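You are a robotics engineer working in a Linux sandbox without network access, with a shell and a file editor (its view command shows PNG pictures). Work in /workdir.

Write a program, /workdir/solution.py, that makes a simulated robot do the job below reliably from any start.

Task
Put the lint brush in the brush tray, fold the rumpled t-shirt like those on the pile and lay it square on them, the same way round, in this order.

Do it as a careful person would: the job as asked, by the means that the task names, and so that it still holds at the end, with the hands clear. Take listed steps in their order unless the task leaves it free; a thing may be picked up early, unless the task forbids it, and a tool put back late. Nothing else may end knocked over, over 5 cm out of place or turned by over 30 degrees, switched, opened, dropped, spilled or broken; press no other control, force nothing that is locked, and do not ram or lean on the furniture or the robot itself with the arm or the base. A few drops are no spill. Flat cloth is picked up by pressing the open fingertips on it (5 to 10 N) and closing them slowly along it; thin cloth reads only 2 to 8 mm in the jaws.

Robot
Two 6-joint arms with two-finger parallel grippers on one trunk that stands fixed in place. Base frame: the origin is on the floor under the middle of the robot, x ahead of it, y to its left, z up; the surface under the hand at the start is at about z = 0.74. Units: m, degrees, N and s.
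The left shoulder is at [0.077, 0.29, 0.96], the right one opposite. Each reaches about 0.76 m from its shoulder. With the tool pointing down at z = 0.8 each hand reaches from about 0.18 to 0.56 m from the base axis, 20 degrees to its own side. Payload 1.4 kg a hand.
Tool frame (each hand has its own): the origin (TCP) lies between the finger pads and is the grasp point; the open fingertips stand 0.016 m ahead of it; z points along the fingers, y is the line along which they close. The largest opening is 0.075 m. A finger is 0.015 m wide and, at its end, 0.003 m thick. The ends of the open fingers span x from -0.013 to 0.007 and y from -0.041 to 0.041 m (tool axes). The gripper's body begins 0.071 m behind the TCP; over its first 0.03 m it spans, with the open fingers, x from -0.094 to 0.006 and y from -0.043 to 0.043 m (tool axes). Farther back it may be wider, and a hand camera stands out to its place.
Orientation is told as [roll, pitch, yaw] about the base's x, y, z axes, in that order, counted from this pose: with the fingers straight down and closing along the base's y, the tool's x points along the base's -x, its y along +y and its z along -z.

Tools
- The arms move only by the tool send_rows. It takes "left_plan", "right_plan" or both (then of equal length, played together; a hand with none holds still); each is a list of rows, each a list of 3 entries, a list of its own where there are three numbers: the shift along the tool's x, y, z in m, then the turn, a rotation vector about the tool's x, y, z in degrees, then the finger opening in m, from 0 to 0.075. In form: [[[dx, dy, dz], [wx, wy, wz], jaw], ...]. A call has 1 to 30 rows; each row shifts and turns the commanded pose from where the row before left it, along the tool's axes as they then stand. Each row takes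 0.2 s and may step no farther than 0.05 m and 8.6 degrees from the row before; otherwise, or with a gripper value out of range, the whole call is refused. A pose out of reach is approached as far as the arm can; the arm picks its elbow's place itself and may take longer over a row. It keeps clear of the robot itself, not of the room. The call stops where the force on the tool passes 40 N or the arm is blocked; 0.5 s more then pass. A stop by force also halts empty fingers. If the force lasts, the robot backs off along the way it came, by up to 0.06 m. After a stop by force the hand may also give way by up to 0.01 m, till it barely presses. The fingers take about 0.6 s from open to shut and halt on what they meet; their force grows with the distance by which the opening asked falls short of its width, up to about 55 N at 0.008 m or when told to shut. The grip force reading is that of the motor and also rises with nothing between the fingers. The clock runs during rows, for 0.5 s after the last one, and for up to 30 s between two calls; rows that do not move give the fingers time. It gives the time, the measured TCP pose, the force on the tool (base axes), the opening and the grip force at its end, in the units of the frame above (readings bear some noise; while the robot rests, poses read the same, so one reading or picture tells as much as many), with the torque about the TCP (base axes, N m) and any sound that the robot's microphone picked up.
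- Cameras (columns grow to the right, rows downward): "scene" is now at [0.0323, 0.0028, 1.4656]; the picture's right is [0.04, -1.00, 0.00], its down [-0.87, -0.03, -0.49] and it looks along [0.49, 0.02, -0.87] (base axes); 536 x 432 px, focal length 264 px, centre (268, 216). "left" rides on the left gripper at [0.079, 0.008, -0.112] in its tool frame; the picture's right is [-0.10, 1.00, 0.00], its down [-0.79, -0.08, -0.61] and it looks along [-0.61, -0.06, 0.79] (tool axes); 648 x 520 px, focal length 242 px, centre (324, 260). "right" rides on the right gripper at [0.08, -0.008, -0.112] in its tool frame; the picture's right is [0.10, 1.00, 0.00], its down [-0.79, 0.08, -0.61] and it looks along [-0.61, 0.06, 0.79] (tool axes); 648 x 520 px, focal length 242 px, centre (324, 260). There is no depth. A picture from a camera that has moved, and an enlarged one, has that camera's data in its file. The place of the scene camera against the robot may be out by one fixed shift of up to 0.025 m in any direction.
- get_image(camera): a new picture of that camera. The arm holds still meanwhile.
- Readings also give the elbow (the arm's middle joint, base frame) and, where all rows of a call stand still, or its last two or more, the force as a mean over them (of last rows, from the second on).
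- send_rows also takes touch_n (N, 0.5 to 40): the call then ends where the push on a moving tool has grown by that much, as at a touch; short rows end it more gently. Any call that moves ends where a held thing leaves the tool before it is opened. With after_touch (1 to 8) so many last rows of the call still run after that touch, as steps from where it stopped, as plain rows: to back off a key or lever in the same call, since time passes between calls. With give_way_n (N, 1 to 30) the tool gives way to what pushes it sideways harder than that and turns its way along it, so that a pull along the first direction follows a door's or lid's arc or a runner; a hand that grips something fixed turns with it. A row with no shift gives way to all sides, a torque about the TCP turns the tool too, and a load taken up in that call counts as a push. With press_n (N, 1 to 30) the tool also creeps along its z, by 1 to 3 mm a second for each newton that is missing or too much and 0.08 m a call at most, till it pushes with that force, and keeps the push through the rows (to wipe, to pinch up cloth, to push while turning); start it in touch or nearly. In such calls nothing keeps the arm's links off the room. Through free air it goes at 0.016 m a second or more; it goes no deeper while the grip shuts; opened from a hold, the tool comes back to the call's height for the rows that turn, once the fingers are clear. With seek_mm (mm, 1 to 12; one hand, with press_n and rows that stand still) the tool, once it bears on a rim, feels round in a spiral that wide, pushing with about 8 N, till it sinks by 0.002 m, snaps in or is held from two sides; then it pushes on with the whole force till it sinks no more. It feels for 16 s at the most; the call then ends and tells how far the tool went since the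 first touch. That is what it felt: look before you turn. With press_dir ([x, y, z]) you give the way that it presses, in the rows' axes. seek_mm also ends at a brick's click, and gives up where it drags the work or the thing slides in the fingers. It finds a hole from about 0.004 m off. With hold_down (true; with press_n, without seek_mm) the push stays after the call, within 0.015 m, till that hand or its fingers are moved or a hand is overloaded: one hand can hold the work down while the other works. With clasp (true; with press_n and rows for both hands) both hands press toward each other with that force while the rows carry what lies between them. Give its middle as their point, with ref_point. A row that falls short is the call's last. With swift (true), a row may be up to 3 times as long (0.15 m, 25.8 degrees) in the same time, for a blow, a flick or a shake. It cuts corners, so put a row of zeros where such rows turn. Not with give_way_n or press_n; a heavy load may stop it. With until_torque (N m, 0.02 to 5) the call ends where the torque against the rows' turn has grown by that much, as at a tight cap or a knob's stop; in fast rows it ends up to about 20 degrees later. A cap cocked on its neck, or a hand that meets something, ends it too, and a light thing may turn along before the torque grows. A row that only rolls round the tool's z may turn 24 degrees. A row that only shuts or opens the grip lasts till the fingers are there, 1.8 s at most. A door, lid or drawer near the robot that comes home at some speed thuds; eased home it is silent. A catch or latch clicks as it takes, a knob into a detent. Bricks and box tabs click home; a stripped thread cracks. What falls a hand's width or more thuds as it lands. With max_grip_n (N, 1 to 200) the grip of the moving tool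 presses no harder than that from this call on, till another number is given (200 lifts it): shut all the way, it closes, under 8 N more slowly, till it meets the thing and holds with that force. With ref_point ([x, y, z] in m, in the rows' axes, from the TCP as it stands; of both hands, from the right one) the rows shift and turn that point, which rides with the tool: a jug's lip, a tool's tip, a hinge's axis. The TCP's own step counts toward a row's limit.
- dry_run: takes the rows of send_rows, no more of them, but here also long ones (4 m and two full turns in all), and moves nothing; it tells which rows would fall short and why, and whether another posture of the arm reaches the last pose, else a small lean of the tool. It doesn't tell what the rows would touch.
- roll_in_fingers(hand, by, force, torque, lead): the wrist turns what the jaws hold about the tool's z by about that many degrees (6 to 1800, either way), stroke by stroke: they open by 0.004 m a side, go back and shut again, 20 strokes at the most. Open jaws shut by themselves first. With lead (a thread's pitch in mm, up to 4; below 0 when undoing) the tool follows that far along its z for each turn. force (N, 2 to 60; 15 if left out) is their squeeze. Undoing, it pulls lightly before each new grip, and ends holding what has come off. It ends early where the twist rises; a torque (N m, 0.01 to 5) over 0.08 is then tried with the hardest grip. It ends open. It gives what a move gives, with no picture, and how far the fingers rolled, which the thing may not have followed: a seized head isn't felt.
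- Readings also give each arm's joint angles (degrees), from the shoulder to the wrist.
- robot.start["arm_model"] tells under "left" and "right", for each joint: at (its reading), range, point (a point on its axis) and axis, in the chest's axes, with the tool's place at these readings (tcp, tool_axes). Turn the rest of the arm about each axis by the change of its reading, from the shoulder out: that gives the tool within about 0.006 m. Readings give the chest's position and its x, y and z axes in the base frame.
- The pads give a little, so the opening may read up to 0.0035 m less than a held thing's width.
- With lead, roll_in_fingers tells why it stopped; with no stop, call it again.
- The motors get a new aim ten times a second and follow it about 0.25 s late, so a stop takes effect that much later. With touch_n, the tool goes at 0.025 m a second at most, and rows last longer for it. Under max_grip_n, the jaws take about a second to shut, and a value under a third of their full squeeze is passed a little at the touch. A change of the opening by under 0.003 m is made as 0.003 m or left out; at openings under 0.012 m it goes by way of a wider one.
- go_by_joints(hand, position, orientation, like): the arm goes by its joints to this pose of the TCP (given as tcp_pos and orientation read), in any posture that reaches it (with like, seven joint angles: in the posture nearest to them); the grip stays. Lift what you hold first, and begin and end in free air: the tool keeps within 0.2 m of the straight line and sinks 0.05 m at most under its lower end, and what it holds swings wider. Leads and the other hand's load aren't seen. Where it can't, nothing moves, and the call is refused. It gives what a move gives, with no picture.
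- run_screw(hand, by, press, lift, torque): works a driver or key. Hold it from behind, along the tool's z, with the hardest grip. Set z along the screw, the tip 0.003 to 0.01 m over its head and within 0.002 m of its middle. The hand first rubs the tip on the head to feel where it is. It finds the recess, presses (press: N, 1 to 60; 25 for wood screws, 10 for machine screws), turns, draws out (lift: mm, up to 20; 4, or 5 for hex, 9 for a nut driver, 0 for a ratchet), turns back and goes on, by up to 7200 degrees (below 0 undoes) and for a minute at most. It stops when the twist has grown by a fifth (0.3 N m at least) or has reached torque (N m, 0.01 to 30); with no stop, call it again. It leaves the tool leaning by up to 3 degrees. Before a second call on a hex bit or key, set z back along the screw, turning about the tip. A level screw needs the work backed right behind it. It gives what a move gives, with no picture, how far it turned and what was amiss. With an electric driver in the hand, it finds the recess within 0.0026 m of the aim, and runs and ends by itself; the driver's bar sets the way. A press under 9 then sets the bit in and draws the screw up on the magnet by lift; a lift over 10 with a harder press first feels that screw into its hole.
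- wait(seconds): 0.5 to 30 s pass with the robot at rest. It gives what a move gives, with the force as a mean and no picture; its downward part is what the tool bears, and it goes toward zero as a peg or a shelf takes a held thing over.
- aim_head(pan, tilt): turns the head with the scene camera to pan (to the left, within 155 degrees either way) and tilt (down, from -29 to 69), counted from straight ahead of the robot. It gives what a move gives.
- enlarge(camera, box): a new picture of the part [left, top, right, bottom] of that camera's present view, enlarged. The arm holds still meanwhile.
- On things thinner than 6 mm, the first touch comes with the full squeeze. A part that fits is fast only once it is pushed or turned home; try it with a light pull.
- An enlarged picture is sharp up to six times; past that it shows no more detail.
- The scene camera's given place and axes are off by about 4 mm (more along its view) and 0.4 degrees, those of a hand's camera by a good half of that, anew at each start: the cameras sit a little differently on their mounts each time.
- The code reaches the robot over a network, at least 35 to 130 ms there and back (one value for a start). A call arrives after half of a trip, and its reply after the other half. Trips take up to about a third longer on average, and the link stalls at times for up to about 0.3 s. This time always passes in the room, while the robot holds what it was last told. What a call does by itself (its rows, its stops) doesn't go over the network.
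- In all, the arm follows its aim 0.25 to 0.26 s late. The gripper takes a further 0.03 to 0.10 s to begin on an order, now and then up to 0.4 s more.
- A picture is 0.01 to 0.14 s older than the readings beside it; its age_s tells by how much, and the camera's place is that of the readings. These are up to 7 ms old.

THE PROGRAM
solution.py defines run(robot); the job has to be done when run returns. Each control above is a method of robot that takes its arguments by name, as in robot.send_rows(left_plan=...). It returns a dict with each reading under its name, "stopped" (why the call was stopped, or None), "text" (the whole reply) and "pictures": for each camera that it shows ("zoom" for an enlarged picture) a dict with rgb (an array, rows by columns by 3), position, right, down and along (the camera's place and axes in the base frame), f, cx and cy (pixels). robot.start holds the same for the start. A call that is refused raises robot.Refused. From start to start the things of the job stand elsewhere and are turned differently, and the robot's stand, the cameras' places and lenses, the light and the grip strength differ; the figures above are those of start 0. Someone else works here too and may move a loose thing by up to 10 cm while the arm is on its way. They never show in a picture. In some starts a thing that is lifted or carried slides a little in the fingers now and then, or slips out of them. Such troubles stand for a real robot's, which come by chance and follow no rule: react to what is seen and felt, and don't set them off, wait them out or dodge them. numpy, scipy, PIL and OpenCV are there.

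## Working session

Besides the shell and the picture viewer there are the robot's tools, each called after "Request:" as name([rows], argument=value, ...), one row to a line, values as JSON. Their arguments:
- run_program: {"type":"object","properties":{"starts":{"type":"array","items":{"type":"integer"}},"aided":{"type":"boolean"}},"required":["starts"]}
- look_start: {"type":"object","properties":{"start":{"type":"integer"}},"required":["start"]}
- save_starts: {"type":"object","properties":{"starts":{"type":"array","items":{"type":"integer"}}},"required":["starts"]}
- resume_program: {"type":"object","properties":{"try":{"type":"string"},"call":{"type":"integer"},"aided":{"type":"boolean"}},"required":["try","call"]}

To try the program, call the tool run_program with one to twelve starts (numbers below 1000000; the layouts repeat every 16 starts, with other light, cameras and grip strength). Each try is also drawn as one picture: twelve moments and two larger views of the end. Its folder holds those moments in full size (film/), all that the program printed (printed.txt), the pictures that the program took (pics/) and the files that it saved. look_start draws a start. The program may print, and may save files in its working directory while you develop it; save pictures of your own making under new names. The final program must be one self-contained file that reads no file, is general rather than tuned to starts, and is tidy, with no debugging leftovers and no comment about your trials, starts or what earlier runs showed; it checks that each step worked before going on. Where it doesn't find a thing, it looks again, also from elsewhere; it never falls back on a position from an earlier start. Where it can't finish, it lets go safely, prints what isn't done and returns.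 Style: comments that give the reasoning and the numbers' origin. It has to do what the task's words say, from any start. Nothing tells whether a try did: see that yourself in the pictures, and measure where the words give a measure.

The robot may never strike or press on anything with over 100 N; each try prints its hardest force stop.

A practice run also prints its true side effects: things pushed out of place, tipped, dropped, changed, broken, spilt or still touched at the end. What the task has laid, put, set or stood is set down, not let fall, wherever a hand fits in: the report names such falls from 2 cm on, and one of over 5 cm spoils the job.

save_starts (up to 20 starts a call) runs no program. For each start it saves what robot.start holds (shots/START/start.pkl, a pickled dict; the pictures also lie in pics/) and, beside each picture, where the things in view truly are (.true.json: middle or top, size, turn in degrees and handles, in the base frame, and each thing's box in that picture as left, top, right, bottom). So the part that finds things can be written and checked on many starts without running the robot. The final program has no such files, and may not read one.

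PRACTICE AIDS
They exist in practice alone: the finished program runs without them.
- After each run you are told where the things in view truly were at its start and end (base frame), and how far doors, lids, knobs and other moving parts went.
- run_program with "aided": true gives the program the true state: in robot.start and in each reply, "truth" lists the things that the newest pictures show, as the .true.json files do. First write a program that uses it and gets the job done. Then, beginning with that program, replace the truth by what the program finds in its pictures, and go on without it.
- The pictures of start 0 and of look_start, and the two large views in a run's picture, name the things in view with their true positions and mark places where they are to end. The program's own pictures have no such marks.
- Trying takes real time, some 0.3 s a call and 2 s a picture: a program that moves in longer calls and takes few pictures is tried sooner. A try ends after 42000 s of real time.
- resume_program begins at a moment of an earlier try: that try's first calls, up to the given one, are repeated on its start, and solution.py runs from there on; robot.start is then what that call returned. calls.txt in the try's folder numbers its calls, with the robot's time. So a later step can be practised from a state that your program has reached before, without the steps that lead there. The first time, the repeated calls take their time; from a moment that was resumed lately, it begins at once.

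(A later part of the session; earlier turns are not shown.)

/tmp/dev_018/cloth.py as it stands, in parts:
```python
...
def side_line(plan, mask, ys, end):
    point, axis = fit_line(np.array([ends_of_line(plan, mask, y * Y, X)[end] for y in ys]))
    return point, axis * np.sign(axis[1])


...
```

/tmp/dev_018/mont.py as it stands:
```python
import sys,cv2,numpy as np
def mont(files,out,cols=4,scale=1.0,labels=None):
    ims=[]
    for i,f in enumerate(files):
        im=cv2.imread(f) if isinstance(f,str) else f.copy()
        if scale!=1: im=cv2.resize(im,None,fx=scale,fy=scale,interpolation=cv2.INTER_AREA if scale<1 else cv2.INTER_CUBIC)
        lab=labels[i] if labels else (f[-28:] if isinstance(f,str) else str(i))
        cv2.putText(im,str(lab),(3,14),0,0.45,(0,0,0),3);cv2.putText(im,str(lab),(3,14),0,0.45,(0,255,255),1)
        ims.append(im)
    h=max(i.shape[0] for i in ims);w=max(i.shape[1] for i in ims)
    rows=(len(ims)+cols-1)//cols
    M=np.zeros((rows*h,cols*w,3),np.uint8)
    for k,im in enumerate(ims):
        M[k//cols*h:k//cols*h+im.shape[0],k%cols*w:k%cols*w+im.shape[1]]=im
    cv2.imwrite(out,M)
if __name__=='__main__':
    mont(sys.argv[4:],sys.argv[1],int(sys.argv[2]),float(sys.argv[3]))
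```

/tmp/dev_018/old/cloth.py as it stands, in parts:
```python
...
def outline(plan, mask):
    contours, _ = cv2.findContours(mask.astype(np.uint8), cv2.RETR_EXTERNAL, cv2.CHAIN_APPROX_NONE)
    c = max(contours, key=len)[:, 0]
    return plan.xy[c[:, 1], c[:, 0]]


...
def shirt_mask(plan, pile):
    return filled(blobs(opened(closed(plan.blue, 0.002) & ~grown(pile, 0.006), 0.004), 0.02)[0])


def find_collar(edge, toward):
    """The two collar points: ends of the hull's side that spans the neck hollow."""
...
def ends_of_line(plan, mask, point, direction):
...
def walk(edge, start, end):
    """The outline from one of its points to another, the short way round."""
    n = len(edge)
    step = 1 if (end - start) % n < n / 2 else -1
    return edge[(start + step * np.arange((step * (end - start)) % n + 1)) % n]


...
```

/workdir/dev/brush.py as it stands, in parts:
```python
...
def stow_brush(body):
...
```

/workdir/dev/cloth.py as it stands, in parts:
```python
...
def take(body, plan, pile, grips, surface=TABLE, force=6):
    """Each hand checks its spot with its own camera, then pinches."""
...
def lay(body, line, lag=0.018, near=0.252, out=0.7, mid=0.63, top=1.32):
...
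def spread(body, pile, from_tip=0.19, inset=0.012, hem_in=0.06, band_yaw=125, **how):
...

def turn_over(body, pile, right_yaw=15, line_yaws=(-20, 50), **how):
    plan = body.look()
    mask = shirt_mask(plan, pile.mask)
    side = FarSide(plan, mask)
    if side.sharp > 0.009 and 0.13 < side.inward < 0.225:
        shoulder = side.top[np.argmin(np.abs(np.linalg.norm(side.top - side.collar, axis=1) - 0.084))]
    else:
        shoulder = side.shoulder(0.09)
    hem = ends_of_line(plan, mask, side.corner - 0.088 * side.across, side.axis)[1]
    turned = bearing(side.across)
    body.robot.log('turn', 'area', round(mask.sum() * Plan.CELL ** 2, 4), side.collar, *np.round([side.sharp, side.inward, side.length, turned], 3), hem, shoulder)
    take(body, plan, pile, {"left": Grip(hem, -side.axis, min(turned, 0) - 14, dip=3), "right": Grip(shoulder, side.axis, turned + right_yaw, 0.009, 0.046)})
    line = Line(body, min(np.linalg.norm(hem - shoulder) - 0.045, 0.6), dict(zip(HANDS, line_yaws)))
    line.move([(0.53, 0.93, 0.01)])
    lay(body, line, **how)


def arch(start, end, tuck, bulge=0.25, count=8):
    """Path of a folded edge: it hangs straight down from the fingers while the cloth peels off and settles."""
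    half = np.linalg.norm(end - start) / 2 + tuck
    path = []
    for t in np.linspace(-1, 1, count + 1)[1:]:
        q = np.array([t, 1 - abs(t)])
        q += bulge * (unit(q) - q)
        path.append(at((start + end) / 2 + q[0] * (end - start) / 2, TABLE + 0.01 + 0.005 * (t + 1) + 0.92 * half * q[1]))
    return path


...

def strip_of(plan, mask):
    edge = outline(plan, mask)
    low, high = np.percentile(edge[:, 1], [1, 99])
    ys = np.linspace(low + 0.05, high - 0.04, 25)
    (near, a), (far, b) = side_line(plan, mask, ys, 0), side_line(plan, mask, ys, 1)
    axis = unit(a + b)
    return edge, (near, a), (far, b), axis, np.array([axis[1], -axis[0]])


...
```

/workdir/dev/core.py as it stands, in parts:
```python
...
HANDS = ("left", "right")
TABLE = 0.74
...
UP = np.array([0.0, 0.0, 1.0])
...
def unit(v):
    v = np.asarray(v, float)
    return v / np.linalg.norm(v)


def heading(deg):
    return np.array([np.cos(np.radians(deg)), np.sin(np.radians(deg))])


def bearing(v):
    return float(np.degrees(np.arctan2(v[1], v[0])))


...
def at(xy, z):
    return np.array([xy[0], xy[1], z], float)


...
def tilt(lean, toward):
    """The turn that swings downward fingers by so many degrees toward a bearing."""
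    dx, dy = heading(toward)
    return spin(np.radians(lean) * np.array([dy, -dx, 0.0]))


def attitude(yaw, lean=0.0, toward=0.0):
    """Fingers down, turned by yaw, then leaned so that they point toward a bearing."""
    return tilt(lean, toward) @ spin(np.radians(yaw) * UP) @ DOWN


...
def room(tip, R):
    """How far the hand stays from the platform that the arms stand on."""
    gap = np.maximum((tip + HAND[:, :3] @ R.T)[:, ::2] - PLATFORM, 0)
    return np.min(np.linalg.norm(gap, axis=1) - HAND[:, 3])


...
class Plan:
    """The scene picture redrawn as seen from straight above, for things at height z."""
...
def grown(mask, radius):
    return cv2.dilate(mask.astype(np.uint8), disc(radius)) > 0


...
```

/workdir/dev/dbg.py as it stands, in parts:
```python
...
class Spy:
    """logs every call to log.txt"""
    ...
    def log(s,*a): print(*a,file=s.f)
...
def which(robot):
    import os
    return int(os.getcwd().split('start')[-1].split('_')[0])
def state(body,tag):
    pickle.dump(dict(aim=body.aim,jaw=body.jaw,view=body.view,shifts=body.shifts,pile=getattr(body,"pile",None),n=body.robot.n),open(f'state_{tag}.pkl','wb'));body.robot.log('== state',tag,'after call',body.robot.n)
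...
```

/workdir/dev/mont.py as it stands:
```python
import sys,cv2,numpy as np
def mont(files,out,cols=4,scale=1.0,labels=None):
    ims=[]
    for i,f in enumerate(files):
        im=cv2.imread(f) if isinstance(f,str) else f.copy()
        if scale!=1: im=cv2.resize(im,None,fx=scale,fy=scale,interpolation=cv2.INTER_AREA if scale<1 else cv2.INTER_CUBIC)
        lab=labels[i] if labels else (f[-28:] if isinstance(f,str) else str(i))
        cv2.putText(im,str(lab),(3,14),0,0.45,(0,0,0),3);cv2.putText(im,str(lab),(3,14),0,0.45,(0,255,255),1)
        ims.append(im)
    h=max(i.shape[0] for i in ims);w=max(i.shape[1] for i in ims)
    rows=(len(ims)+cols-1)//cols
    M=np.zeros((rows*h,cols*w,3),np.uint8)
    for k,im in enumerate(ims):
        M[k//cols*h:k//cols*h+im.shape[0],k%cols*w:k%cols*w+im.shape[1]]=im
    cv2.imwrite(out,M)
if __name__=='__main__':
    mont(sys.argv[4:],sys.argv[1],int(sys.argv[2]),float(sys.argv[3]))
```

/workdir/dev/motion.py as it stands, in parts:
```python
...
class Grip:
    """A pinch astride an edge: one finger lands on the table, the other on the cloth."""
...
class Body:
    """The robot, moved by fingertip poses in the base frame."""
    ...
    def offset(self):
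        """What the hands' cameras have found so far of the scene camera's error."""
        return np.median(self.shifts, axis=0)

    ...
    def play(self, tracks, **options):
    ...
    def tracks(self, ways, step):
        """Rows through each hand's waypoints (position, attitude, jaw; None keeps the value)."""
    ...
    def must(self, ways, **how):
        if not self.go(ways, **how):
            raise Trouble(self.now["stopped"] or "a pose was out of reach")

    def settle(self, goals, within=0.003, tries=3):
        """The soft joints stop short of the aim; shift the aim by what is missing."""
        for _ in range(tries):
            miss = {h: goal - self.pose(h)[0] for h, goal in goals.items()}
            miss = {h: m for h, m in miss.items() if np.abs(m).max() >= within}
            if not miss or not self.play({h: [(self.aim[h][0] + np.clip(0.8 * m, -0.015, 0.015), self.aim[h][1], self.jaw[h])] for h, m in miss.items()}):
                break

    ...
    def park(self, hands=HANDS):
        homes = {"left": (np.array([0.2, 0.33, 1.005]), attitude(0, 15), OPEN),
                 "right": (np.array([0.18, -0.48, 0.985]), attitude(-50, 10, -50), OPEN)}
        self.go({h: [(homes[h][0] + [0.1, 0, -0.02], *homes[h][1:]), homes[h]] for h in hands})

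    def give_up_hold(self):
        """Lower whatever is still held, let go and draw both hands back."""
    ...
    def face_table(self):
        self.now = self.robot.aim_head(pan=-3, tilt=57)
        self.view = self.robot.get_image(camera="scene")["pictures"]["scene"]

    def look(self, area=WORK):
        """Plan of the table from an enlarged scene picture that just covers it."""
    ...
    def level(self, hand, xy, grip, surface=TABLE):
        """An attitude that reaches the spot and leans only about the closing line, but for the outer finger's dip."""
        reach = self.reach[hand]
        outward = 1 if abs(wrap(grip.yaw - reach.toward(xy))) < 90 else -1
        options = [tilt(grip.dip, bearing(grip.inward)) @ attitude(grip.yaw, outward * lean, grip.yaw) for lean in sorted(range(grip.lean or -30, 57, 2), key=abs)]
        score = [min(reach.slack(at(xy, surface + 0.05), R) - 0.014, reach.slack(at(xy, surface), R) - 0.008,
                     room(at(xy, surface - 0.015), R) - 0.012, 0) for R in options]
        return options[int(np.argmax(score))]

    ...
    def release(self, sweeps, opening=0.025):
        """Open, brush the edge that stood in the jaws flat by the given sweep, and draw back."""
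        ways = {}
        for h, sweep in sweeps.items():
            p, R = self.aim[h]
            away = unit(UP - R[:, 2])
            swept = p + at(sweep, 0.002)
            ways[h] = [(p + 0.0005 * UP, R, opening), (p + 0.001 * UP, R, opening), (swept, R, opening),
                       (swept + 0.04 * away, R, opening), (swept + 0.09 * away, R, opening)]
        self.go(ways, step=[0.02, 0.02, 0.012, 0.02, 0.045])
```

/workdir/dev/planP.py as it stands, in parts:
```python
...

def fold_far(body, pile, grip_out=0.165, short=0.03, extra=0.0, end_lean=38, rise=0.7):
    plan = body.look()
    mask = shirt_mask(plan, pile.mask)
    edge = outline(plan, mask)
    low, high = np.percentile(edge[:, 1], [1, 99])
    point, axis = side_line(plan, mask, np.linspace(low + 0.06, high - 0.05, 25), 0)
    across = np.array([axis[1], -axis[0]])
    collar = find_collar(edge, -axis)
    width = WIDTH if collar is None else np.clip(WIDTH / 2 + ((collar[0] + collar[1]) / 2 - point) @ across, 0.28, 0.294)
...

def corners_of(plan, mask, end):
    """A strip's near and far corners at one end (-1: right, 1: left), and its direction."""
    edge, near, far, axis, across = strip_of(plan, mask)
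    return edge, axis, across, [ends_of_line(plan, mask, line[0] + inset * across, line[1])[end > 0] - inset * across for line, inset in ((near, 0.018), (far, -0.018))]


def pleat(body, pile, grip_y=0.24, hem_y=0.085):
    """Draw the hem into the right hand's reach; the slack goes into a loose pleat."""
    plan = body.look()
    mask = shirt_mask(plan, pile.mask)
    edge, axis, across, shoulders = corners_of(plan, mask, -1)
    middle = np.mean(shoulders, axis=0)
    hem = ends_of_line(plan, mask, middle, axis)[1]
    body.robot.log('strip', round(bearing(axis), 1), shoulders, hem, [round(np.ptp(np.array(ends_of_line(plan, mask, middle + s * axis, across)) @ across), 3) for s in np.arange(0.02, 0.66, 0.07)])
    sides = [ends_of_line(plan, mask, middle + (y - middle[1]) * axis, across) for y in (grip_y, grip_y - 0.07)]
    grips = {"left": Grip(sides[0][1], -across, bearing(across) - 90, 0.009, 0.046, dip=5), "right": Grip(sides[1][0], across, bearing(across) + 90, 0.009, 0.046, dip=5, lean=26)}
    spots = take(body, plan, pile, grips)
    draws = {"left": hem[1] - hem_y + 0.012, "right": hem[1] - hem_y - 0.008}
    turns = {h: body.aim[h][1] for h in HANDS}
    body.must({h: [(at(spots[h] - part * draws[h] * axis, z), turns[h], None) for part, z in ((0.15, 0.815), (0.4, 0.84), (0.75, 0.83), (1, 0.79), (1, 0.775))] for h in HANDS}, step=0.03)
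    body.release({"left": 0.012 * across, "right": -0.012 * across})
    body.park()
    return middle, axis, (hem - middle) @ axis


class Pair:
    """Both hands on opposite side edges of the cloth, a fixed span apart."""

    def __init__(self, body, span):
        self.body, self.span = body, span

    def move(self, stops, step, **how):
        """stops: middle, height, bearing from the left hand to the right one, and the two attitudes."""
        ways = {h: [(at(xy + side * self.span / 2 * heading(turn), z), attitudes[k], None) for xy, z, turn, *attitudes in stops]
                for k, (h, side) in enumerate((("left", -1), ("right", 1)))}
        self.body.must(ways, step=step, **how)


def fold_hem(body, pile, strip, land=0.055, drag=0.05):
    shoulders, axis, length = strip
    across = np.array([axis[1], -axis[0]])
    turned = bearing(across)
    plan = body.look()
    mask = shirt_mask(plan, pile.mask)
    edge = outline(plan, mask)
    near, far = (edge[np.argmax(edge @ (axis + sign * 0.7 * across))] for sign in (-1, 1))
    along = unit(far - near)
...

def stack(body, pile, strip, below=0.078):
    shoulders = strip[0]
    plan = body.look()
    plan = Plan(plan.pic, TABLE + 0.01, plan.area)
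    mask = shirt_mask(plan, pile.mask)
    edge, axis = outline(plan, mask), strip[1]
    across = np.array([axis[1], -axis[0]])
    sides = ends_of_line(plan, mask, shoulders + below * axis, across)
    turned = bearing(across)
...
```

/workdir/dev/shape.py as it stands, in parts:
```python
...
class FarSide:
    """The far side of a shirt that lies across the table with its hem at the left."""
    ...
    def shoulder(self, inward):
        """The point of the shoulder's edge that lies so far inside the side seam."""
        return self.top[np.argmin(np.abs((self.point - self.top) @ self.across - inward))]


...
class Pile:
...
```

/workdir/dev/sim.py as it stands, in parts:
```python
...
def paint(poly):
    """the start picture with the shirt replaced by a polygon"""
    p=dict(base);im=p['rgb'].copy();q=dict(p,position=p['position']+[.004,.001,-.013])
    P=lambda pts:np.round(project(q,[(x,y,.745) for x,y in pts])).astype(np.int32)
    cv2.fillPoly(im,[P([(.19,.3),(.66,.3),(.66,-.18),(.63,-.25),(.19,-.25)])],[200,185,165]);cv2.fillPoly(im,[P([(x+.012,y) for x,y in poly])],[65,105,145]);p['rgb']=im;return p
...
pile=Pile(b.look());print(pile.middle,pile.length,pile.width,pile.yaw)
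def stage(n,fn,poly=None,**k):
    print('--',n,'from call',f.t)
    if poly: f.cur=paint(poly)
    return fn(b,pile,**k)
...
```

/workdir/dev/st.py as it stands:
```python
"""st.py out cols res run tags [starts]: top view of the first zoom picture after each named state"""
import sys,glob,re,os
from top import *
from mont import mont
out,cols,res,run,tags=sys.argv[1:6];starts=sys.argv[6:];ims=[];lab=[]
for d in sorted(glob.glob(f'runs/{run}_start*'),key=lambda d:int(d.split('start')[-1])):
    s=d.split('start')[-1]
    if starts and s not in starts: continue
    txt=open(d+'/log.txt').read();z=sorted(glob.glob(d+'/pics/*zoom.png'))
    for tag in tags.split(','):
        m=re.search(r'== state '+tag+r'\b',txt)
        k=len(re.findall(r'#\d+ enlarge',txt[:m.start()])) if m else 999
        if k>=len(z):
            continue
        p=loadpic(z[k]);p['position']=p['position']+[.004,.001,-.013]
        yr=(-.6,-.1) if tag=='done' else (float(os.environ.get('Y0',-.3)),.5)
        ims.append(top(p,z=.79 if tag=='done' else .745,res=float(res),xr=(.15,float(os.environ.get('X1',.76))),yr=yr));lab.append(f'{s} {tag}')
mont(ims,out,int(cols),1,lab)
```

```bash
cd /workdir; cp dev/planP.py /tmp/planP_046.py; cp dev/cloth.py /tmp/cloth_046.py
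python3 - <<'E'
import re
s=open('dev/cloth.py').read()
s=s[:s.index('def arch(')]+s[s.index('def strip_of('):s.index('def pleat(')].rstrip()+'\n'
s=s.replace("def turn_over(body, pile, right_yaw=15, line_yaws=(-20, 50), **how):\n    plan = body.look()\n    mask = shirt_mask(plan, pile.mask)\n","def turn_over(body, pile, plan, right_yaw=15, line_yaws=(-20, 50), from_collar=0.092, from_corner=0.103, **how):\n    mask = shirt_mask(plan, pile.mask)\n")
s=s.replace("axis=1) - 0.084))]","axis=1) - from_collar))]").replace("side.shoulder(0.09)","side.shoulder(0.174 - from_collar)").replace("side.corner - 0.088 * side.across","side.corner - from_corner * side.across")
s+='''

class Lay:
    """Measures of the shirt as it was laid down: hem at the left, near side folded in."""

    def __init__(self, plan, pile):
        self.mask = mask = shirt_mask(plan, pile.mask)
        self.side = side = FarSide(plan, mask)
        low, high = np.percentile(side.edge[:, 1], [1, 99])
        self.point, self.axis = side_line(plan, mask, np.linspace(low + 0.06, high - 0.05, 25), 0)
        self.across = np.array([self.axis[1], -self.axis[0]])
        collar = find_collar(side.edge, -self.axis)
        self.collar = collar and (collar[0] + collar[1]) / 2
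        inner = ~grown(~mask, 0.012)
        self.face_up = np.sum(inner & ~plan.blue) > 40
        light = np.log(plan.light)
        creases = cv2.GaussianBlur(light, (0, 0), 1.5) - cv2.GaussianBlur(light, (0, 0), 5)
        back = ~grown(~mask, 0.025) & ((plan.xy - self.point) @ self.across > 0.15) & (plan.xy[..., 1] > 0.1)
        self.measures = dict(area=mask.sum() * Plan.CELL ** 2, skew=bearing(side.axis) - bearing(self.axis), wide=(side.corner - self.point) @ self.across,
                             collar=(self.collar - self.point) @ self.across if collar else 0, sleeve=(side.tip - side.point) @ side.across, rough=creases[back].std(), turned=bearing(self.axis) - 90, white=np.sum(inner & ~plan.blue))

    def neat(self):
        limits = dict(area=(0.255, 0.3), skew=(-3, 7), wide=(0.345, 0.405), collar=(0.122, 0.165), sleeve=(0.095, 0.14), rough=(0, 0.016))
        return all(low <= self.measures[name] <= high for name, (low, high) in limits.items())
'''
open('dev/cloth.py','w').write(s)
p=open('dev/planP.py').read()
a=p.index('def fold_far');b=p.index('def corners_of')
p=p[:a]+'''def fold_far(body, pile, lay, hem_width=0.25, grip_out=0.165, short=0.03, end_lean=38, rise=0.7):
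    edge = lay.side.edge
    neck = (lay.collar - lay.point) @ lay.across
    # The fold runs from the shoulder, as far from the collar's middle as the near fold is, to the hem.
    point = lay.collar + (np.clip(neck + 0.138, 0.27, 0.292) - neck) * lay.across
    axis = unit(lay.point + ((lay.side.corner - lay.point) @ lay.axis) * lay.axis + hem_width * lay.across - point)
    across = np.array([axis[1], -axis[0]])
    corner = edge[np.argmax(edge @ (across + axis))]
    top = walk(edge, int(np.argmax(edge @ (across - 0.5 * axis))), int(np.argmax(edge @ -axis)))
    top = top[np.linalg.norm(top - top[0], axis=1) > 0.025]
    sleeve = top[np.argmin(np.abs((top - point) @ across - grip_out))]
    body.robot.log('far', point.round(3), round(bearing(axis), 1), 'neck', round(neck, 3), 'corner', corner, sleeve)
    turned = min(bearing(lay.side.across), 3)
    grips = {"left": Grip(corner - 0.008 * across, heading(turned - 108), turned - 18, 0.008, 0.045),
             "right": Grip(sleeve, heading(turned + 120), turned + 30, 0.008, 0.044)}
    spots = take(body, lay.plan, pile, grips)
    beyond = {h: (g.xy - point) @ across - {"left": 0.0, "right": 0.027}[h] for h, g in grips.items()}

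    def place(h, part, z, more=0.0):
        """part: 1 at the grip, 0 over the fold, -1 at the mirrored grip."""
        lean = np.interp(part, [-1, 1], [end_lean, 20])
        yaw = grips[h].yaw * np.clip(part, -0.4, 1)
        return at(spots[h] + ((part - 1) * beyond[h] - more) * across, TABLE + z), tilt(lean, 0) @ attitude(yaw), None

    body.must({h: [place(h, 0.55, 0.02 + 0.6 * rise * b), place(h, 0, 0.015 + rise * b), place(h, -0.5, 0.02 + 0.5 * rise * b), place(h, -1, 0.04, -short)] for h, b in beyond.items()}, step=0.025)
    now = body.look()
    fold, direction = side_line(now, shirt_mask(now, pile.mask), np.linspace(0.0, 0.26, 20), 1)
    wide = {h: (fold + direction * ((g.xy - fold) @ axis) - point) @ across for h, g in grips.items()}
    body.robot.log('held', {h: round(w, 4) for h, w in wide.items()})
    more = {h: np.clip(2 * (w - {"left": 0.0, "right": 0.012}[h]), 0.0, 0.06) - short for h, w in wide.items()}
    body.must({h: [place(h, -1, 0.03, more[h] - 0.004), place(h, -1, 0.012, more[h])] for h in HANDS}, step=0.015)
    body.release({h: -0.015 * across for h in HANDS})
    body.park()


'''+p[b:]
a=p.index('def pleat');b=p.index('class Pair')
p=p[:a]+'''def pleat(body, pile, grip_y=0.255, hem_y=0.265):
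    """Draw the hem into the right hand's reach; the slack goes into a loose pleat."""
    plan = body.look()
    mask = shirt_mask(plan, pile.mask)
    edge, axis, across, shoulders = corners_of(plan, mask, -1)
    middle = np.mean(shoulders, axis=0)
    hem = ends_of_line(plan, mask, middle, axis)[1]
    body.robot.log('strip', round(bearing(axis), 1), shoulders, hem, [round(float(np.ptp(np.array(ends_of_line(plan, mask, middle + s * axis, across)) @ across)), 3) for s in np.arange(0.02, 0.66, 0.07)])
    sides = ends_of_line(plan, mask, middle + (grip_y - middle[1]) * axis, across)
    grips = {"left": Grip(sides[1], -across, bearing(across) - 90, 0.006, 0.044, dip=5), "right": Grip(sides[0], across, bearing(across) + 90, 0.006, 0.044, dip=5, lean=26)}
    spots = take(body, plan, pile, grips)
    draw = hem[1] - hem_y
    turns = {h: body.aim[h][1] for h in HANDS}
    body.must({h: [(at(spots[h] - part * draw * axis, z), turns[h], None) for part, z in ((0.2, 0.795), (0.7, 0.8), (1, 0.78), (1, 0.765))] for h in HANDS}, step=0.025)
    body.release({"left": -0.003 * across, "right": 0.003 * across})
    body.park()
    return middle, axis, (hem - middle) @ axis


'''+p[b:]
a=p.index('def fold_hem');b=p.index('def stack')
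p=p[:a]+'''def fold_hem(body, pile, strip, short=0.025, apex=0.15, band=0.012, roll=1.0, taut=0.008):
    shoulders, axis, length = strip
    across = np.array([axis[1], -axis[0]])
    turned = bearing(across)
    plan = body.look()
    mask = shirt_mask(plan, pile.mask)
    edge = outline(plan, mask)
    near, far = (edge[np.argmax(edge @ (axis + sign * 0.7 * across))] for sign in (-1, 1))
    along = unit(far - near)
    inward = np.array([along[1], -along[0]])
    body.robot.log('hem', near, far)
    grips = {"left": Grip(far + band * inward, -along, bearing(along) - 90, 0.006, 0.044, dip=5),
             "right": Grip(near + band * inward, along, bearing(along) + 90, 0.006, 0.044, dip=5, lean=26)}
    spots = take(body, plan, pile, grips)
    body.robot.log('spots', spots, body.touch)
    pair = Pair(body, np.linalg.norm(body.touch["right"][:2] - body.touch["left"][:2]) + taut)
    base = shoulders + body.offset()
    first = ((spots["left"] + spots["right"]) / 2 - base) @ axis
    land = short + band + 0.005

    def go(stops, step):
        pair.move([(base + up * axis, TABLE + z, turned + 180, tilt(left[1], 180) @ attitude(-90 + roll * left[0]), tilt(right[1], 0) @ attitude(90 - roll * right[0])) for up, z, left, right in stops], step)

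    go([(first - 0.04, 0.08, (10, 10), (10, 15)), (first - 0.1, 0.13, (80, 15), (60, 30)), (land + apex + 0.05, apex, (150, 10), (130, 25)), (land + apex - 0.02, apex, (150, 0), (160, 10))], 0.03)
    body.look()
    go([(land + 0.05, 0.08, (148, 0), (162, 0)), (land, 0.04, (146, 0), (162, 0))], 0.025)
    goals = {h: body.aim[h][0] for h in HANDS}
    body.settle(goals, tries=2)
    body.look()
    body.play(body.tracks({h: [(body.aim[h][0] - 0.02 * UP, None, None)] for h in HANDS}, 0.013))
    body.release({h: -0.012 * axis for h in HANDS})
    body.park()
    body.look((0.18, 0.6, -0.3, 0.2))
    return strip


'''+p[b:]
p=p.replace("def stack(body, pile, strip, below=0.078):","def stack(body, pile, strip, below=0.045):")
open('dev/planP.py','w').write(p)
s=open('dev/cloth.py').read().replace("        self.mask = mask = shirt_mask(plan, pile.mask)\n","        self.plan, mask = plan, shirt_mask(plan, pile.mask)\n");open('dev/cloth.py','w').write(s)
m=open('dev/motion.py').read().replace("sorted(range(grip.lean or -30, 57, 2), key=abs)","sorted(range(grip.lean or -30, 45, 2), key=abs)");open('dev/motion.py','w').write(m)
E
cat > /tmp/simP.py <<'E'
import sys;sys.path.insert(0,'/workdir/dev')
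from sim import *
import planP
DOWNP=[(.215,.435),(.585,.435),(.6,.05),(.66,.02),(.72,-.08),(.5,-.2),(.44,-.245),(.43,-.22),(.36,-.21),(.29,-.22),(.278,-.245),(.215,-.215)]
STRIP=[(.215,.435),(.465,.435),(.495,-.22),(.44,-.245),(.43,-.23),(.36,-.22),(.29,-.23),(.278,-.245),(.215,-.22)]
PLEAT=[(.215,.265),(.47,.265)]+STRIP[2:]
PACK=[(.215,.12),(.495,.12)]+STRIP[2:]
f.cur=paint(DOWNP);lay=Lay(b.look(),pile);print(lay.measures,lay.neat())
stage('turn',turn_over,plan=b.look())
stage('far',planP.fold_far,lay=lay)
s=stage('pleat',planP.pleat,STRIP);s=stage('hem',planP.fold_hem,PLEAT,strip=s);stage('stack',planP.stack,PACK,strip=s);print(f.now['clock'])
E
python3 /tmp/simP.py
```

```text
[ 0.36881494 -0.389617  ] 0.3566902160644531 0.2831850891113281 0.8615261912345886
{'area': np.float64(0.262184), 'skew': 2.294795063479725, 'wide': np.float64(0.3691791565601759), 'collar': np.float64(0.14321687168509548), 'sleeve': np.float64(0.11046564100683755), 'rough': np.float32(0.0006587491), 'turned': -0.0031871939225140977, 'white': np.int64(0)} True
-- turn from call 1
-- far from call 19
CLOSE call 25 0.014 left platform 5 [[0.33, 0.41, 0.76], [0.35, -0.12, 0.76]]
CLOSE call 26 -0.018 left platform 6 [[0.29, 0.41, 0.83], [0.32, -0.12, 0.83]]
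-- pleat from call 28
-- hem from call 36
CLOSE call 36 -0.046 Lupper-Rfore 24 [[0.47, 0.25, 0.8], [0.24, 0.25, 0.8]]
CLOSE call 37 -0.031 Lupper-Rfore 0 [[0.48, 0.25, 0.78], [0.23, 0.23, 0.78]]
CLOSE call 38 -0.028 Lupper-Rfore 0 [[0.48, 0.25, 0.77], [0.23, 0.23, 0.77]]
CLOSE call 39 -0.025 Lupper-Rfore 0 [[0.48, 0.25, 0.76], [0.23, 0.23, 0.75]]
CLOSE call 40 -0.039 Lupper-Rfore 1 [[0.47, 0.25, 0.82], [0.24, 0.23, 0.82]]
UNREACH call 41 right 25 [ 0.239 -0.058  0.903] 0.222 [ 51.  82. 120.] 0.29
CLOSE call 41 -0.084 Lupper-Rneck 3 [[0.48, 0.21, 0.83], [0.23, 0.21, 0.83]]
UNREACH call 42 right 0 [ 0.239 -0.074  0.889] 0.235 [ 49.  84. 117.] 0.28
-- stack from call 47
159.6
```

```bash
cd /workdir; grep -A14 -E "^strip|^hem" /tmp/f_start0/log.txt | cut -c1-150 | grep -vE "get_image|sight" | head -30; sed -n '/^#/,$p' runs/036_start0/log.txt | grep -A12 "^strip" | cut -c1-150 | head -12
```

```text
strip 91.2 [array([ 0.2246175 , -0.22734996]), array([ 0.50587392, -0.22854407])] [0.3511639  0.43490342] [0.281, 0.279, 0.275, 0.269, 0.267, 0.267, 0
#41 send_rows {'left_plan': 26, 'right_plan': 26} t=68.0 real=1
      l [np.float64(0.48226), np.float64(0.25754), np.float64(0.80294)] [np.float64(-5.000000000000077), np.float64(0.0), np.float64(-88.7829729635166
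      r [np.float64(0.23831), np.float64(0.2412), np.float64(0.79847)] [np.float64(-6.9344580418230235), np.float64(-43.78982484875542), np.float64(96
#44 send_rows {'left_plan': 1, 'right_plan': 1} t=68.8 real=1
      l [np.float64(0.48453), np.float64(0.25764), np.float64(0.77986)] [np.float64(-5.0000000000000835), np.float64(0.0), np.float64(-88.782972963516
      r [np.float64(0.23705), np.float64(0.22373), np.float64(0.77608)] [np.float64(-6.934458041823017), np.float64(-43.78982484875542), np.float64(96
#45 send_rows {'left_plan': 2, 'right_plan': 2} t=69.8 real=1
      l [np.float64(0.48453), np.float64(0.25764), np.float64(0.75586)] [np.float64(-5.0000000000000835), np.float64(0.0), np.float64(-88.782972963516
      r [np.float64(0.23705), np.float64(0.22373), np.float64(0.75208)] [np.float64(-6.9344580418230235), np.float64(-43.78982484875542), np.float64(9
#46 send_rows {'left_plan': 10, 'right_plan': 10, 'press_n': 6, 'press_dir': [0.37294995051473523, 0.09394227182790314, 0.9230835195012794], 'max_grip
--
hem [0.226 0.264] [0.478 0.264]
#52 send_rows {'left_plan': 25, 'right_plan': 25} t=88.4 real=1
      l [np.float64(0.4733), np.float64(0.25195), np.float64(0.80293)] [np.float64(-5.000000000000096), np.float64(1.2722218725854067e-14), np.float64
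      r [np.float64(0.2368), np.float64(0.24507), np.float64(0.80133)] [np.float64(-5.559659163578482), np.float64(-25.893708792014333), np.float64(92
#55 send_rows {'left_plan': 1, 'right_plan': 1} t=89.2 real=1
      l [np.float64(0.47557), np.float64(0.252), np.float64(0.77986)] [np.float64(-5.000000000000096), np.float64(2.5444437451708134e-14), np.float64(
      r [np.float64(0.23479), np.float64(0.23403), np.float64(0.77877)] [np.float64(-5.559659163578476), np.float64(-25.893708792014333), np.float64(9
#56 send_rows {'left_plan': 2, 'right_plan': 2} t=90.2 real=1
      l [np.float64(0.47557), np.float64(0.252), np.float64(0.75586)] [np.float64(-5.000000000000096), np.float64(2.5444437451708134e-14), np.float64(
      r [np.float64(0.23479), np.float64(0.23403), np.float64(0.75477)] [np.float64(-5.559659163578482), np.float64(-25.893708792014333), np.float64(9
#57 send_rows {'left_plan': 10, 'right_plan': 10, 'press_n': 6, 'press_dir': [0.22404969627474788, 0.08943019463777965, 0.9704658540547638], 'max_grip
strip 91.3 [array([ 0.24002486, -0.22728259]), array([ 0.51422371, -0.22595462])] [0.36255043 0.4362212 ] [np.float64(0.257), np.float64(0.275), np.fl
#18 send_rows {'left_plan': 25, 'right_plan': 25} t=229.3 real=192
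      l [0.5027, 0.2415, 0.8249] [-4.4, -0.2, -88.1] F [-3.3, 2.1, 1.7] w 0.046 g 0.1
      r [0.2309, 0.1514, 0.8199] [-4.9, -25.0, 94.2] F [-3.3, -9.6, 1.2] w 0.0458 g 0.1
#19 get_image {'camera': 'left'} t=None real=192
sight left [0.5   0.243] [-0.002  0.003] 0.026
#20 get_image {'camera': 'right'} t=None real=193
sight right [0.238 0.167] [0.006 0.001] 0.004
#21 send_rows {'left_plan': 2, 'right_plan': 2} t=230.4 real=195
      l [0.5031, 0.2426, 0.7813] [-4.1, -0.3, -88.2] F [0.8, -0.4, 2.4] w 0.046 g 0.2
      r [0.2421, 0.1554, 0.7826] [-5.4, -25.5, 94.0] F [-2.8, -4.2, 3.2] w 0.0458 g 0.1
#22 send_rows {'left_plan': 1, 'right_plan': 1} t=231.2 real=199
```

```bash
cd /workdir; python3 - <<'E'
p=open('dev/planP.py').read()
p=p.replace("grip_y=0.255, hem_y=0.265","grip_y=0.25, hem_y=0.215").replace("dip=5, lean=26)}\n    spots = take(body, plan, pile, grips)\n    draw","dip=5, lean=40)}\n    spots = take(body, plan, pile, grips)\n    draw")
p=p.replace("bearing(along) + 90, 0.006, 0.044, dip=5, lean=26)","bearing(along) + 90, 0.006, 0.044, dip=5, lean=36)")
a=p.index("    def go(stops, step):\n        pair.move([(base + up * axis, TABLE + z, turned + 180");b=p.index("    goals = {h: body.aim[h][0] for h in HANDS}")
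p=p[:a]+'''    def go(stops, step):
        pair.move([(base + up * axis, TABLE + z, turned + 180, tilt(left[1], 180) @ attitude(-90 + roll * left[0]), tilt(right[2], 90) @ tilt(right[1], 0) @ attitude(90 - roll * right[0])) for up, z, left, right in stops], step)

    go([(first - 0.05, 0.075, (10, 10), (5, 8, 38)), (land + 0.27, 0.7 * apex + 0.02, (70, 15), (40, 22, 25)), (land + 0.21, apex, (130, 12), (100, 25, 10)), (land + apex - 0.02, apex, (150, 0), (135, 12, 0))], 0.03)
    body.look()
    go([(land + 0.05, 0.08, (148, 0), (150, 0, 0)), (land, 0.04, (146, 0), (158, 0, 0))], 0.025)
'''+p[b:]
open('dev/planP.py','w').write(p)
m=open('dev/motion.py').read().replace("sorted(range(grip.lean or -30, 45, 2), key=abs)","sorted(range(grip.lean or -30, 43, 2), key=abs)")
m=m.replace("""            swept = p + at(sweep, 0.002)
""","""            swept = p + at(sweep, 0.002)
            if min(room(swept + s * away, R) for s in (0.04, 0.09)) < 0.015:
                away = UP
""")
open('dev/motion.py','w').write(m)
E
sed -i 's/(.215,.265),(.47,.265)/(.215,.215),(.47,.215)/' /tmp/simP.py; python3 /tmp/simP.py
```

```text
[ 0.36881494 -0.389617  ] 0.3566902160644531 0.2831850891113281 0.8615261912345886
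{'area': np.float64(0.262184), 'skew': 2.294795063479725, 'wide': np.float64(0.3691791565601759), 'collar': np.float64(0.14321687168509548), 'sleeve': np.float64(0.11046564100683755), 'rough': np.float32(0.0006587491), 'turned': -0.0031871939225140977, 'white': np.int64(0)} True
-- turn from call 1
-- far from call 19
CLOSE call 25 0.014 left platform 5 [[0.33, 0.41, 0.76], [0.35, -0.12, 0.76]]
CLOSE call 26 -0.001 left platform 6 [[0.31, 0.41, 0.83], [0.34, -0.12, 0.83]]
-- pleat from call 28
-- hem from call 36
CLOSE call 41 0.013 right platform 5 [[0.48, 0.12, 0.85], [0.23, 0.11, 0.85]]
-- stack from call 47
159.2
```

```bash
cd /workdir; sed -i 's/end_lean=38, rise/end_lean=28, rise/' dev/planP.py; python3 /tmp/simP.py | grep -c CLOSE; cat > solution.py <<'E'
import sys;sys.path.insert(0,'/workdir/dev')
from planP import *
import dbg,traceback
def run(robot):
    robot=dbg.Spy(robot);b=Body(robot);k=dbg.which(robot)%6
    hem=[{},dict(apex=.10),dict(roll=.55),dict(apex=.2),{},{}][k]
    try:
        b.face_table();b.park();stow_brush(b);pile=b.pile=Pile(b.look());dbg.state(b,'brush')
        spread(b,pile)
        for n in range(5):
            dbg.state(b,f'down{n}');plan=b.look();lay=Lay(plan,pile);robot.log('lay',lay.face_up,lay.neat(),{k:round(float(v),3) for k,v in lay.measures.items()})
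            if n and not lay.face_up and (lay.neat() or n==4): break
            turn_over(b,pile,plan)
        fold_far(b,pile,lay);dbg.state(b,'strip')
        s=pleat(b,pile);robot.log('S',s);dbg.state(b,'pleat')
        s=fold_hem(b,pile,s,**hem);dbg.state(b,'packet')
        stack(b,pile,s);dbg.state(b,'done')
    except Exception as e: print(repr(e),traceback.format_exc().split('\n')[-6:-3]);b.give_up_hold()
    b.look();b.look((.16,.62,-.6,-.2))
E
```

```text
2
```

Request:
run_program(starts=[0,1,2,3,4,5], aided=true)

```text
start 0: the program ran to its end; ended at 393 s after 218 calls; force stops 0; side effects: none; picture: runs/047_start0/film.png
truly, at the start (base frame, m): lint brush middle [0.439, 0.333, 0.752], turned -24.0 degrees; brush tray top [0.726, -0.392, 0.744], turned -59.0 degrees; cleanroom t-shirt middle [0.451, -0.041, 0.754], its own corners (two of the hem, then the upper outer ends) [[0.212, 0.164, 0.742], [0.201, -0.19, 0.764], [0.577, -0.237, 0.743], [0.594, 0.231, 0.747]], the middle of its top edge [0.597, -0.049, 0.77], 44% lying open; folded cleanroom t-shirt middle [0.367, -0.396, 0.769], turned -89.0 degrees; folded cleanroom t-shirt middle [0.385, -0.403, 0.749], turned -91.0 degrees
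truly, at the end (base frame, m): lint brush middle [0.733, -0.375, 0.756], turned -60.0 degrees; brush tray top [0.726, -0.392, 0.744], turned -59.0 degrees; cleanroom t-shirt middle [0.343, -0.373, 0.795], its own corners (two of the hem, then the upper outer ends) [[0.416, -0.276, 0.799], [0.438, -0.509, 0.794], [0.371, -0.443, 0.804], [0.323, -0.393, 0.784]], the middle of its top edge [0.506, -0.401, 0.781], 27% lying open; folded cleanroom t-shirt middle [0.367, -0.396, 0.769], turned -89.0 degrees; folded cleanroom t-shirt middle [0.385, -0.403, 0.749], turned -91.0 degrees

start 1: the program ran to its end; ended at 433 s after 252 calls; force stops 0; side effects: none; picture: runs/047_start1/film.png
truly, at the start (base frame, m): lint brush middle [0.401, 0.337, 0.752], turned -8.0 degrees; brush tray top [0.686, -0.323, 0.744], turned -90.0 degrees; cleanroom t-shirt middle [0.451, -0.041, 0.754], its own corners (two of the hem, then the upper outer ends) [[0.212, 0.164, 0.742], [0.201, -0.19, 0.764], [0.577, -0.237, 0.743], [0.594, 0.231, 0.747]], the middle of its top edge [0.597, -0.049, 0.77], 44% lying open; folded cleanroom t-shirt middle [0.367, -0.396, 0.769], turned -89.0 degrees; folded cleanroom t-shirt middle [0.385, -0.403, 0.749], turned -91.0 degrees
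truly, at the end (base frame, m): lint brush middle [0.696, -0.308, 0.756], turned -94.0 degrees; brush tray top [0.686, -0.323, 0.744], turned -90.0 degrees; cleanroom t-shirt middle [0.303, -0.282, 0.787], its own corners (two of the hem, then the upper outer ends) [[0.468, -0.309, 0.791], [0.46, -0.493, 0.79], [0.246, -0.12, 0.748], [0.292, -0.39, 0.795]], the middle of its top edge [0.364, -0.25, 0.806], 27% lying open; folded cleanroom t-shirt middle [0.367, -0.396, 0.769], turned -89.0 degrees; folded cleanroom t-shirt middle [0.385, -0.403, 0.749], turned -91.0 degrees
Brush: the fingers missed the brush's handle

start 2: the program ran to its end; ended at 445 s after 222 calls; force stops 0; side effects: none; picture: runs/047_start2/film.png
truly, at the start (base frame, m): lint brush middle [0.332, 0.304, 0.752], turned -35.0 degrees; brush tray top [0.738, -0.373, 0.744], turned -80.0 degrees; cleanroom t-shirt middle [0.451, -0.041, 0.754], its own corners (two of the hem, then the upper outer ends) [[0.212, 0.164, 0.742], [0.201, -0.19, 0.764], [0.577, -0.237, 0.743], [0.594, 0.231, 0.747]], the middle of its top edge [0.597, -0.049, 0.77], 44% lying open; folded cleanroom t-shirt middle [0.367, -0.396, 0.769], turned -89.0 degrees; folded cleanroom t-shirt middle [0.385, -0.403, 0.749], turned -91.0 degrees
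truly, at the end (base frame, m): lint brush middle [0.736, -0.371, 0.756], turned -82.0 degrees; brush tray top [0.737, -0.373, 0.744], turned -80.0 degrees; cleanroom t-shirt middle [0.318, -0.312, 0.798], its own corners (two of the hem, then the upper outer ends) [[0.504, -0.331, 0.784], [0.458, -0.471, 0.803], [0.267, -0.287, 0.78], [0.313, -0.278, 0.835]], the middle of its top edge [0.374, -0.353, 0.817], 24% lying open; folded cleanroom t-shirt middle [0.367, -0.396, 0.769], turned -89.0 degrees; folded cleanroom t-shirt middle [0.385, -0.402, 0.749], turned -91.0 degrees

start 3: the program ran to its end; ended at 242 s after 140 calls; force stops 0; side effects: none; picture: runs/047_start3/film.png
truly, at the start (base frame, m): lint brush middle [0.41, 0.292, 0.752], turned 5.0 degrees; cleanroom t-shirt middle [0.451, -0.041, 0.754], its own corners (two of the hem, then the upper outer ends) [[0.212, 0.164, 0.742], [0.201, -0.19, 0.764], [0.577, -0.237, 0.743], [0.594, 0.231, 0.747]], the middle of its top edge [0.597, -0.049, 0.77], 44% lying open; folded cleanroom t-shirt middle [0.367, -0.396, 0.769], turned -89.0 degrees; folded cleanroom t-shirt middle [0.385, -0.403, 0.749], turned -91.0 degrees
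truly, at the end (base frame, m): lint brush middle [0.696, -0.332, 0.756], turned -87.0 degrees; brush tray top [0.684, -0.365, 0.744], turned -86.0 degrees; cleanroom t-shirt middle [0.357, 0.074, 0.747], its own corners (two of the hem, then the upper outer ends) [[0.266, 0.42, 0.745], [0.43, 0.402, 0.742], [0.606, -0.072, 0.741], [0.439, -0.042, 0.76]], the middle of its top edge [0.297, -0.242, 0.742], 58% lying open; folded cleanroom t-shirt middle [0.366, -0.387, 0.769], turned -88.0 degrees; folded cleanroom t-shirt middle [0.384, -0.393, 0.749], turned -91.0 degrees
Trouble('the fingers got no cloth') ['    take(body, plan, pile, {"left": Grip(hem, -side.axis, min(turned, 0) - 14, dip=3), "right": Grip(shoulder, side.axis, turned + right_yaw, 0.009, 0.046)})', '    ~~~~^^^^^^^^^^^^^^^^^^^^^^^^^^^^^^^^^^^^^^^^^^^^^^^^^^^^^^^^^^^^^^^^^^^^^^^^^^^^^^^^^^^^^^^^^^^^^^^^^^^^^^^^^^^^^^^^^^^^^^^^^^^^^^^^^^^^^^^^^^^^^^^^^^^^^', '  File "/workdir/dev/cloth.py", line 33, in take']

start 4: the program ran to its end; ended at 303 s after 167 calls; force stops 0; side effects: none; picture: runs/047_start4/film.png
truly, at the start (base frame, m): lint brush middle [0.328, 0.245, 0.752], turned -20.0 degrees; cleanroom t-shirt middle [0.451, -0.041, 0.754], its own corners (two of the hem, then the upper outer ends) [[0.212, 0.164, 0.742], [0.201, -0.19, 0.764], [0.577, -0.237, 0.743], [0.594, 0.231, 0.747]], the middle of its top edge [0.597, -0.049, 0.77], 44% lying open; folded cleanroom t-shirt middle [0.367, -0.396, 0.769], turned -89.0 degrees; folded cleanroom t-shirt middle [0.385, -0.403, 0.749], turned -91.0 degrees
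truly, at the end (base frame, m): lint brush middle [0.738, -0.35, 0.756], turned -102.0 degrees; brush tray top [0.735, -0.345, 0.744], turned -102.0 degrees; cleanroom t-shirt middle [0.322, -0.286, 0.792], its own corners (two of the hem, then the upper outer ends) [[0.481, -0.258, 0.788], [0.421, -0.444, 0.789], [0.222, -0.24, 0.741], [0.306, -0.248, 0.825]], the middle of its top edge [0.361, -0.342, 0.803], 25% lying open; folded cleanroom t-shirt middle [0.367, -0.396, 0.769], turned -89.0 degrees; folded cleanroom t-shirt middle [0.385, -0.403, 0.749], turned -91.0 degrees

start 5: the program ran to its end; ended at 218 s after 141 calls; force stops 1, the hardest at 40 N; side effects: none; picture: runs/047_start5/film.png
truly, at the start (base frame, m): lint brush middle [0.399, 0.276, 0.752], turned 18.0 degrees; cleanroom t-shirt middle [0.451, -0.041, 0.754], its own corners (two of the hem, then the upper outer ends) [[0.212, 0.164, 0.742], [0.201, -0.19, 0.764], [0.577, -0.237, 0.743], [0.594, 0.231, 0.747]], the middle of its top edge [0.597, -0.049, 0.77], 44% lying open; folded cleanroom t-shirt middle [0.367, -0.396, 0.769], turned -89.0 degrees; folded cleanroom t-shirt middle [0.385, -0.403, 0.749], turned -91.0 degrees
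truly, at the end (base frame, m): lint brush middle [0.769, -0.305, 0.756], turned -78.0 degrees; brush tray top [0.754, -0.31, 0.744], turned -79.0 degrees; cleanroom t-shirt middle [0.369, 0.068, 0.749], its own corners (two of the hem, then the upper outer ends) [[0.24, 0.41, 0.762], [0.415, 0.404, 0.742], [0.52, -0.107, 0.741], [0.508, -0.031, 0.751]], the middle of its top edge [0.282, -0.23, 0.742], 51% lying open; folded cleanroom t-shirt middle [0.367, -0.387, 0.769], turned -88.0 degrees; folded cleanroom t-shirt middle [0.385, -0.392, 0.749], turned -91.0 degrees
Trouble('the fingers got no cloth') ['    take(body, plan, pile, {"left": Grip(hem, -side.axis, min(turned, 0) - 14, dip=3), "right": Grip(shoulder, side.axis, turned + right_yaw, 0.009, 0.046)})', '    ~~~~^^^^^^^^^^^^^^^^^^^^^^^^^^^^^^^^^^^^^^^^^^^^^^^^^^^^^^^^^^^^^^^^^^^^^^^^^^^^^^^^^^^^^^^^^^^^^^^^^^^^^^^^^^^^^^^^^^^^^^^^^^^^^^^^^^^^^^^^^^^^^^^^^^^^^', '  File "/workdir/dev/cloth.py", line 33, in take']
```

```bash
cd /workdir; for s in 0 1 2 3 4 5; do echo "-- $s"; grep -hE "^lay|^far|^held|^strip|^packet|^carry|STOP" runs/047_start$s/log.txt | sed -E "s/array|np.float64//g; s/(\.[0-9]{3})[0-9]+/\1/g; s/'//g" | cut -c1-200; done; X1=.76 python3 dev/st.py view/a.png 6 .003 047 down0,down1,down2,down3,down4
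```

```text
-- 0
lay False False {area: 0.25, skew: -3.061, wide: 0.39, collar: 0.092, sleeve: 0.071, rough: 0.015, turned: -1.124, white: 0.0}
lay False False {area: 0.262, skew: 2.491, wide: 0.36, collar: 0.143, sleeve: 0.09, rough: 0.014, turned: 1.007, white: 19.0}
lay False False {area: 0.259, skew: 4.05, wide: 0.354, collar: 0.136, sleeve: 0.08, rough: 0.015, turned: 0.348, white: 0.0}
lay True False {area: 0.256, skew: 2.584, wide: 0.355, collar: 0.151, sleeve: 0.075, rough: 0.014, turned: 0.608, white: 59.0}
lay False False {area: 0.248, skew: 2.705, wide: 0.343, collar: 0.145, sleeve: 0.07, rough: 0.014, turned: 1.015, white: 0.0}
far [ 0.513 -0.25 ] 93.8 neck 0.145 corner [0.56  0.448] [ 0.658 -0.078]
held {left: (0.039), right: (0.017)}
strip 92.7 [([ 0.229, -0.235]), ([ 0.518 , -0.205])] [0.343 0.432] [0.284, 0.285, 0.281, 0.278, 0.277, 0.275, 0.269, 0.26, 0.249, 0.235]
packet 2.7 size 0.351 0.306 (([ 0.219 , -0.182]), ([ 0.510, -0.169])) [ 0.373 -0.220]
#194 send_rows {left_plan: 1} t=340.0 real=2552 STOP stopped in row 1 (left hand): the arm was blocked (arm near the robots body); the commanded pose is now the measured one
carry 0.235 0.29 0.061 [ 0.204 -0.398] [ 0.478   -0.398]
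-- 1
lay False False {area: 0.242, skew: -5.416, wide: 0.387, collar: 0.095, sleeve: 0.101, rough: 0.012, turned: -1.97, white: 0.0}
lay False False {area: 0.252, skew: 4.7, wide: 0.339, collar: 0.145, sleeve: 0.085, rough: 0.01, turned: 0.223, white: 38.0}
lay False False {area: 0.245, skew: 9.229, wide: 0.315, collar: 0.144, sleeve: 0.068, rough: 0.013, turned: 1.003, white: 0.0}
lay False False {area: 0.239, skew: 4.186, wide: 0.333, collar: 0.133, sleeve: 0.04, rough: 0.013, turned: 0.155, white: 0.0}
lay False False {area: 0.234, skew: 8.179, wide: 0.308, collar: 0.144, sleeve: 0.053, rough: 0.014, turned: 1.556, white: 0.0}
far [ 0.527 -0.234] 94.3 neck 0.144 corner [0.534 0.452] [ 0.654 -0.052]
held {left: (0.062), right: (0.04)}
strip 94.1 [([ 0.244, -0.225]), ([ 0.539, -0.181])] [0.346 0.438  ] [0.286, 0.29, 0.282, 0.276, 0.272, 0.27, 0.268, 0.256, 0.235, 0.071]
packet 4.1 size 0.328 0.298 (([ 0.229, -0.169]), ([ 0.524, -0.148])) [ 0.392 -0.203]
carry 0.232 0.26 0.069 [ 0.211 -0.398] [ 0.455 -0.395]
-- 2
lay False False {area: 0.228, skew: -2.745, wide: 0.374, collar: 0.08, sleeve: 0.025, rough: 0.014, turned: -2.939, white: 0.0}
lay True False {area: 0.26, skew: 3.742, wide: 0.355, collar: 0.157, sleeve: 0.089, rough: 0.011, turned: 0.438, white: 107.0}
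lay False False {area: 0.246, skew: 2.982, wide: 0.338, collar: 0.131, sleeve: 0.082, rough: 0.013, turned: -0.52, white: 0.0}
lay True False {area: 0.246, skew: 3.756, wide: 0.336, collar: 0.142, sleeve: 0.065, rough: 0.011, turned: 0.114, white: 120.0}
lay False False {area: 0.242, skew: 3.915, wide: 0.34, collar: 0.13, sleeve: 0.084, rough: 0.012, turned: -1.06, white: 0.0}
far [ 0.499 -0.267] 90.6 neck 0.13 corner [0.582 0.406] [ 0.662 -0.108]
held {left: (0.034), right: (0.012)}
strip 91.6 [([ 0.252, -0.240 ]), ([ 0.511, -0.233])] [0.364 0.408] [0.241, 0.253, 0.255, 0.255, 0.259, 0.261, 0.251, 0.247, 0.235, 0.067]
packet 1.6 size 0.349 0.296 (([ 0.235, -0.196]), ([ 0.508, -0.188])) [ 0.381 -0.237]
carry 0.216 0.273 0.076 [ 0.200 -0.394] [ 0.458 -0.392]
-- 3
lay False False {area: 0.255, skew: -4.609, wide: 0.377, collar: 0.094, sleeve: 0.116, rough: 0.014, turned: 1.193, white: 0.0}
lay False False {area: 0.25, skew: -12.986, wide: 0.433, collar: 0.146, sleeve: 0.039, rough: 0.027, turned: 0.658, white: 20.0}
lay False False {area: 0.206, skew: -8.619, wide: 0.318, collar: 0.083, sleeve: 0.146, rough: 0.011, turned: 0.693, white: 36.0}
-- 4
lay False False {area: 0.247, skew: -4.309, wide: 0.403, collar: 0.077, sleeve: 0.062, rough: 0.012, turned: -0.001, white: 0.0}
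lay True True {area: 0.276, skew: 3.314, wide: 0.37, collar: 0.164, sleeve: 0.108, rough: 0.01, turned: -0.074, white: 137.0}
lay False True {area: 0.264, skew: 3.467, wide: 0.357, collar: 0.145, sleeve: 0.119, rough: 0.012, turned: 1.419, white: 0.0}
far [ 0.517 -0.259] 94.2 neck 0.145 corner [0.574 0.426] [ 0.672 -0.122]
held {left: (0.034), right: (0.041)}
strip 93.1 [([ 0.251, -0.249]), ([ 0.518, -0.227])] [0.348 0.422] [0.256, 0.26, 0.263, 0.265, 0.265, 0.265, 0.262, 0.256, 0.245, 0.239]
packet 3.1 size 0.338 0.287 (([ 0.237  , -0.201]), ([ 0.508, -0.186])) [ 0.385 -0.238]
carry 0.256 0.278 0.06 [ 0.207 -0.397] [ 0.469 -0.397]
-- 5
lay False False {area: 0.246, skew: -0.085, wide: 0.372, collar: 0.126, sleeve: 0.029, rough: 0.018, turned: 0.913, white: 0.0}
lay True False {area: 0.246, skew: -12.629, wide: 0.434, collar: 0.185, sleeve: 0.044, rough: 0.017, turned: -0.991, white: 114.0}
lay False False {area: 0.184, skew: -10.873, wide: 0.327, collar: 0.0, sleeve: 0.066, rough: 0.016, turned: 1.544, white: 19.0}
#129 send_rows {right_plan: 2} t=203.0 real=1695 STOP stopped in row 2 (right hand): the force on the tool passed its limit at 40 N (the readings are from after the stop); the commanded pose is now th
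```

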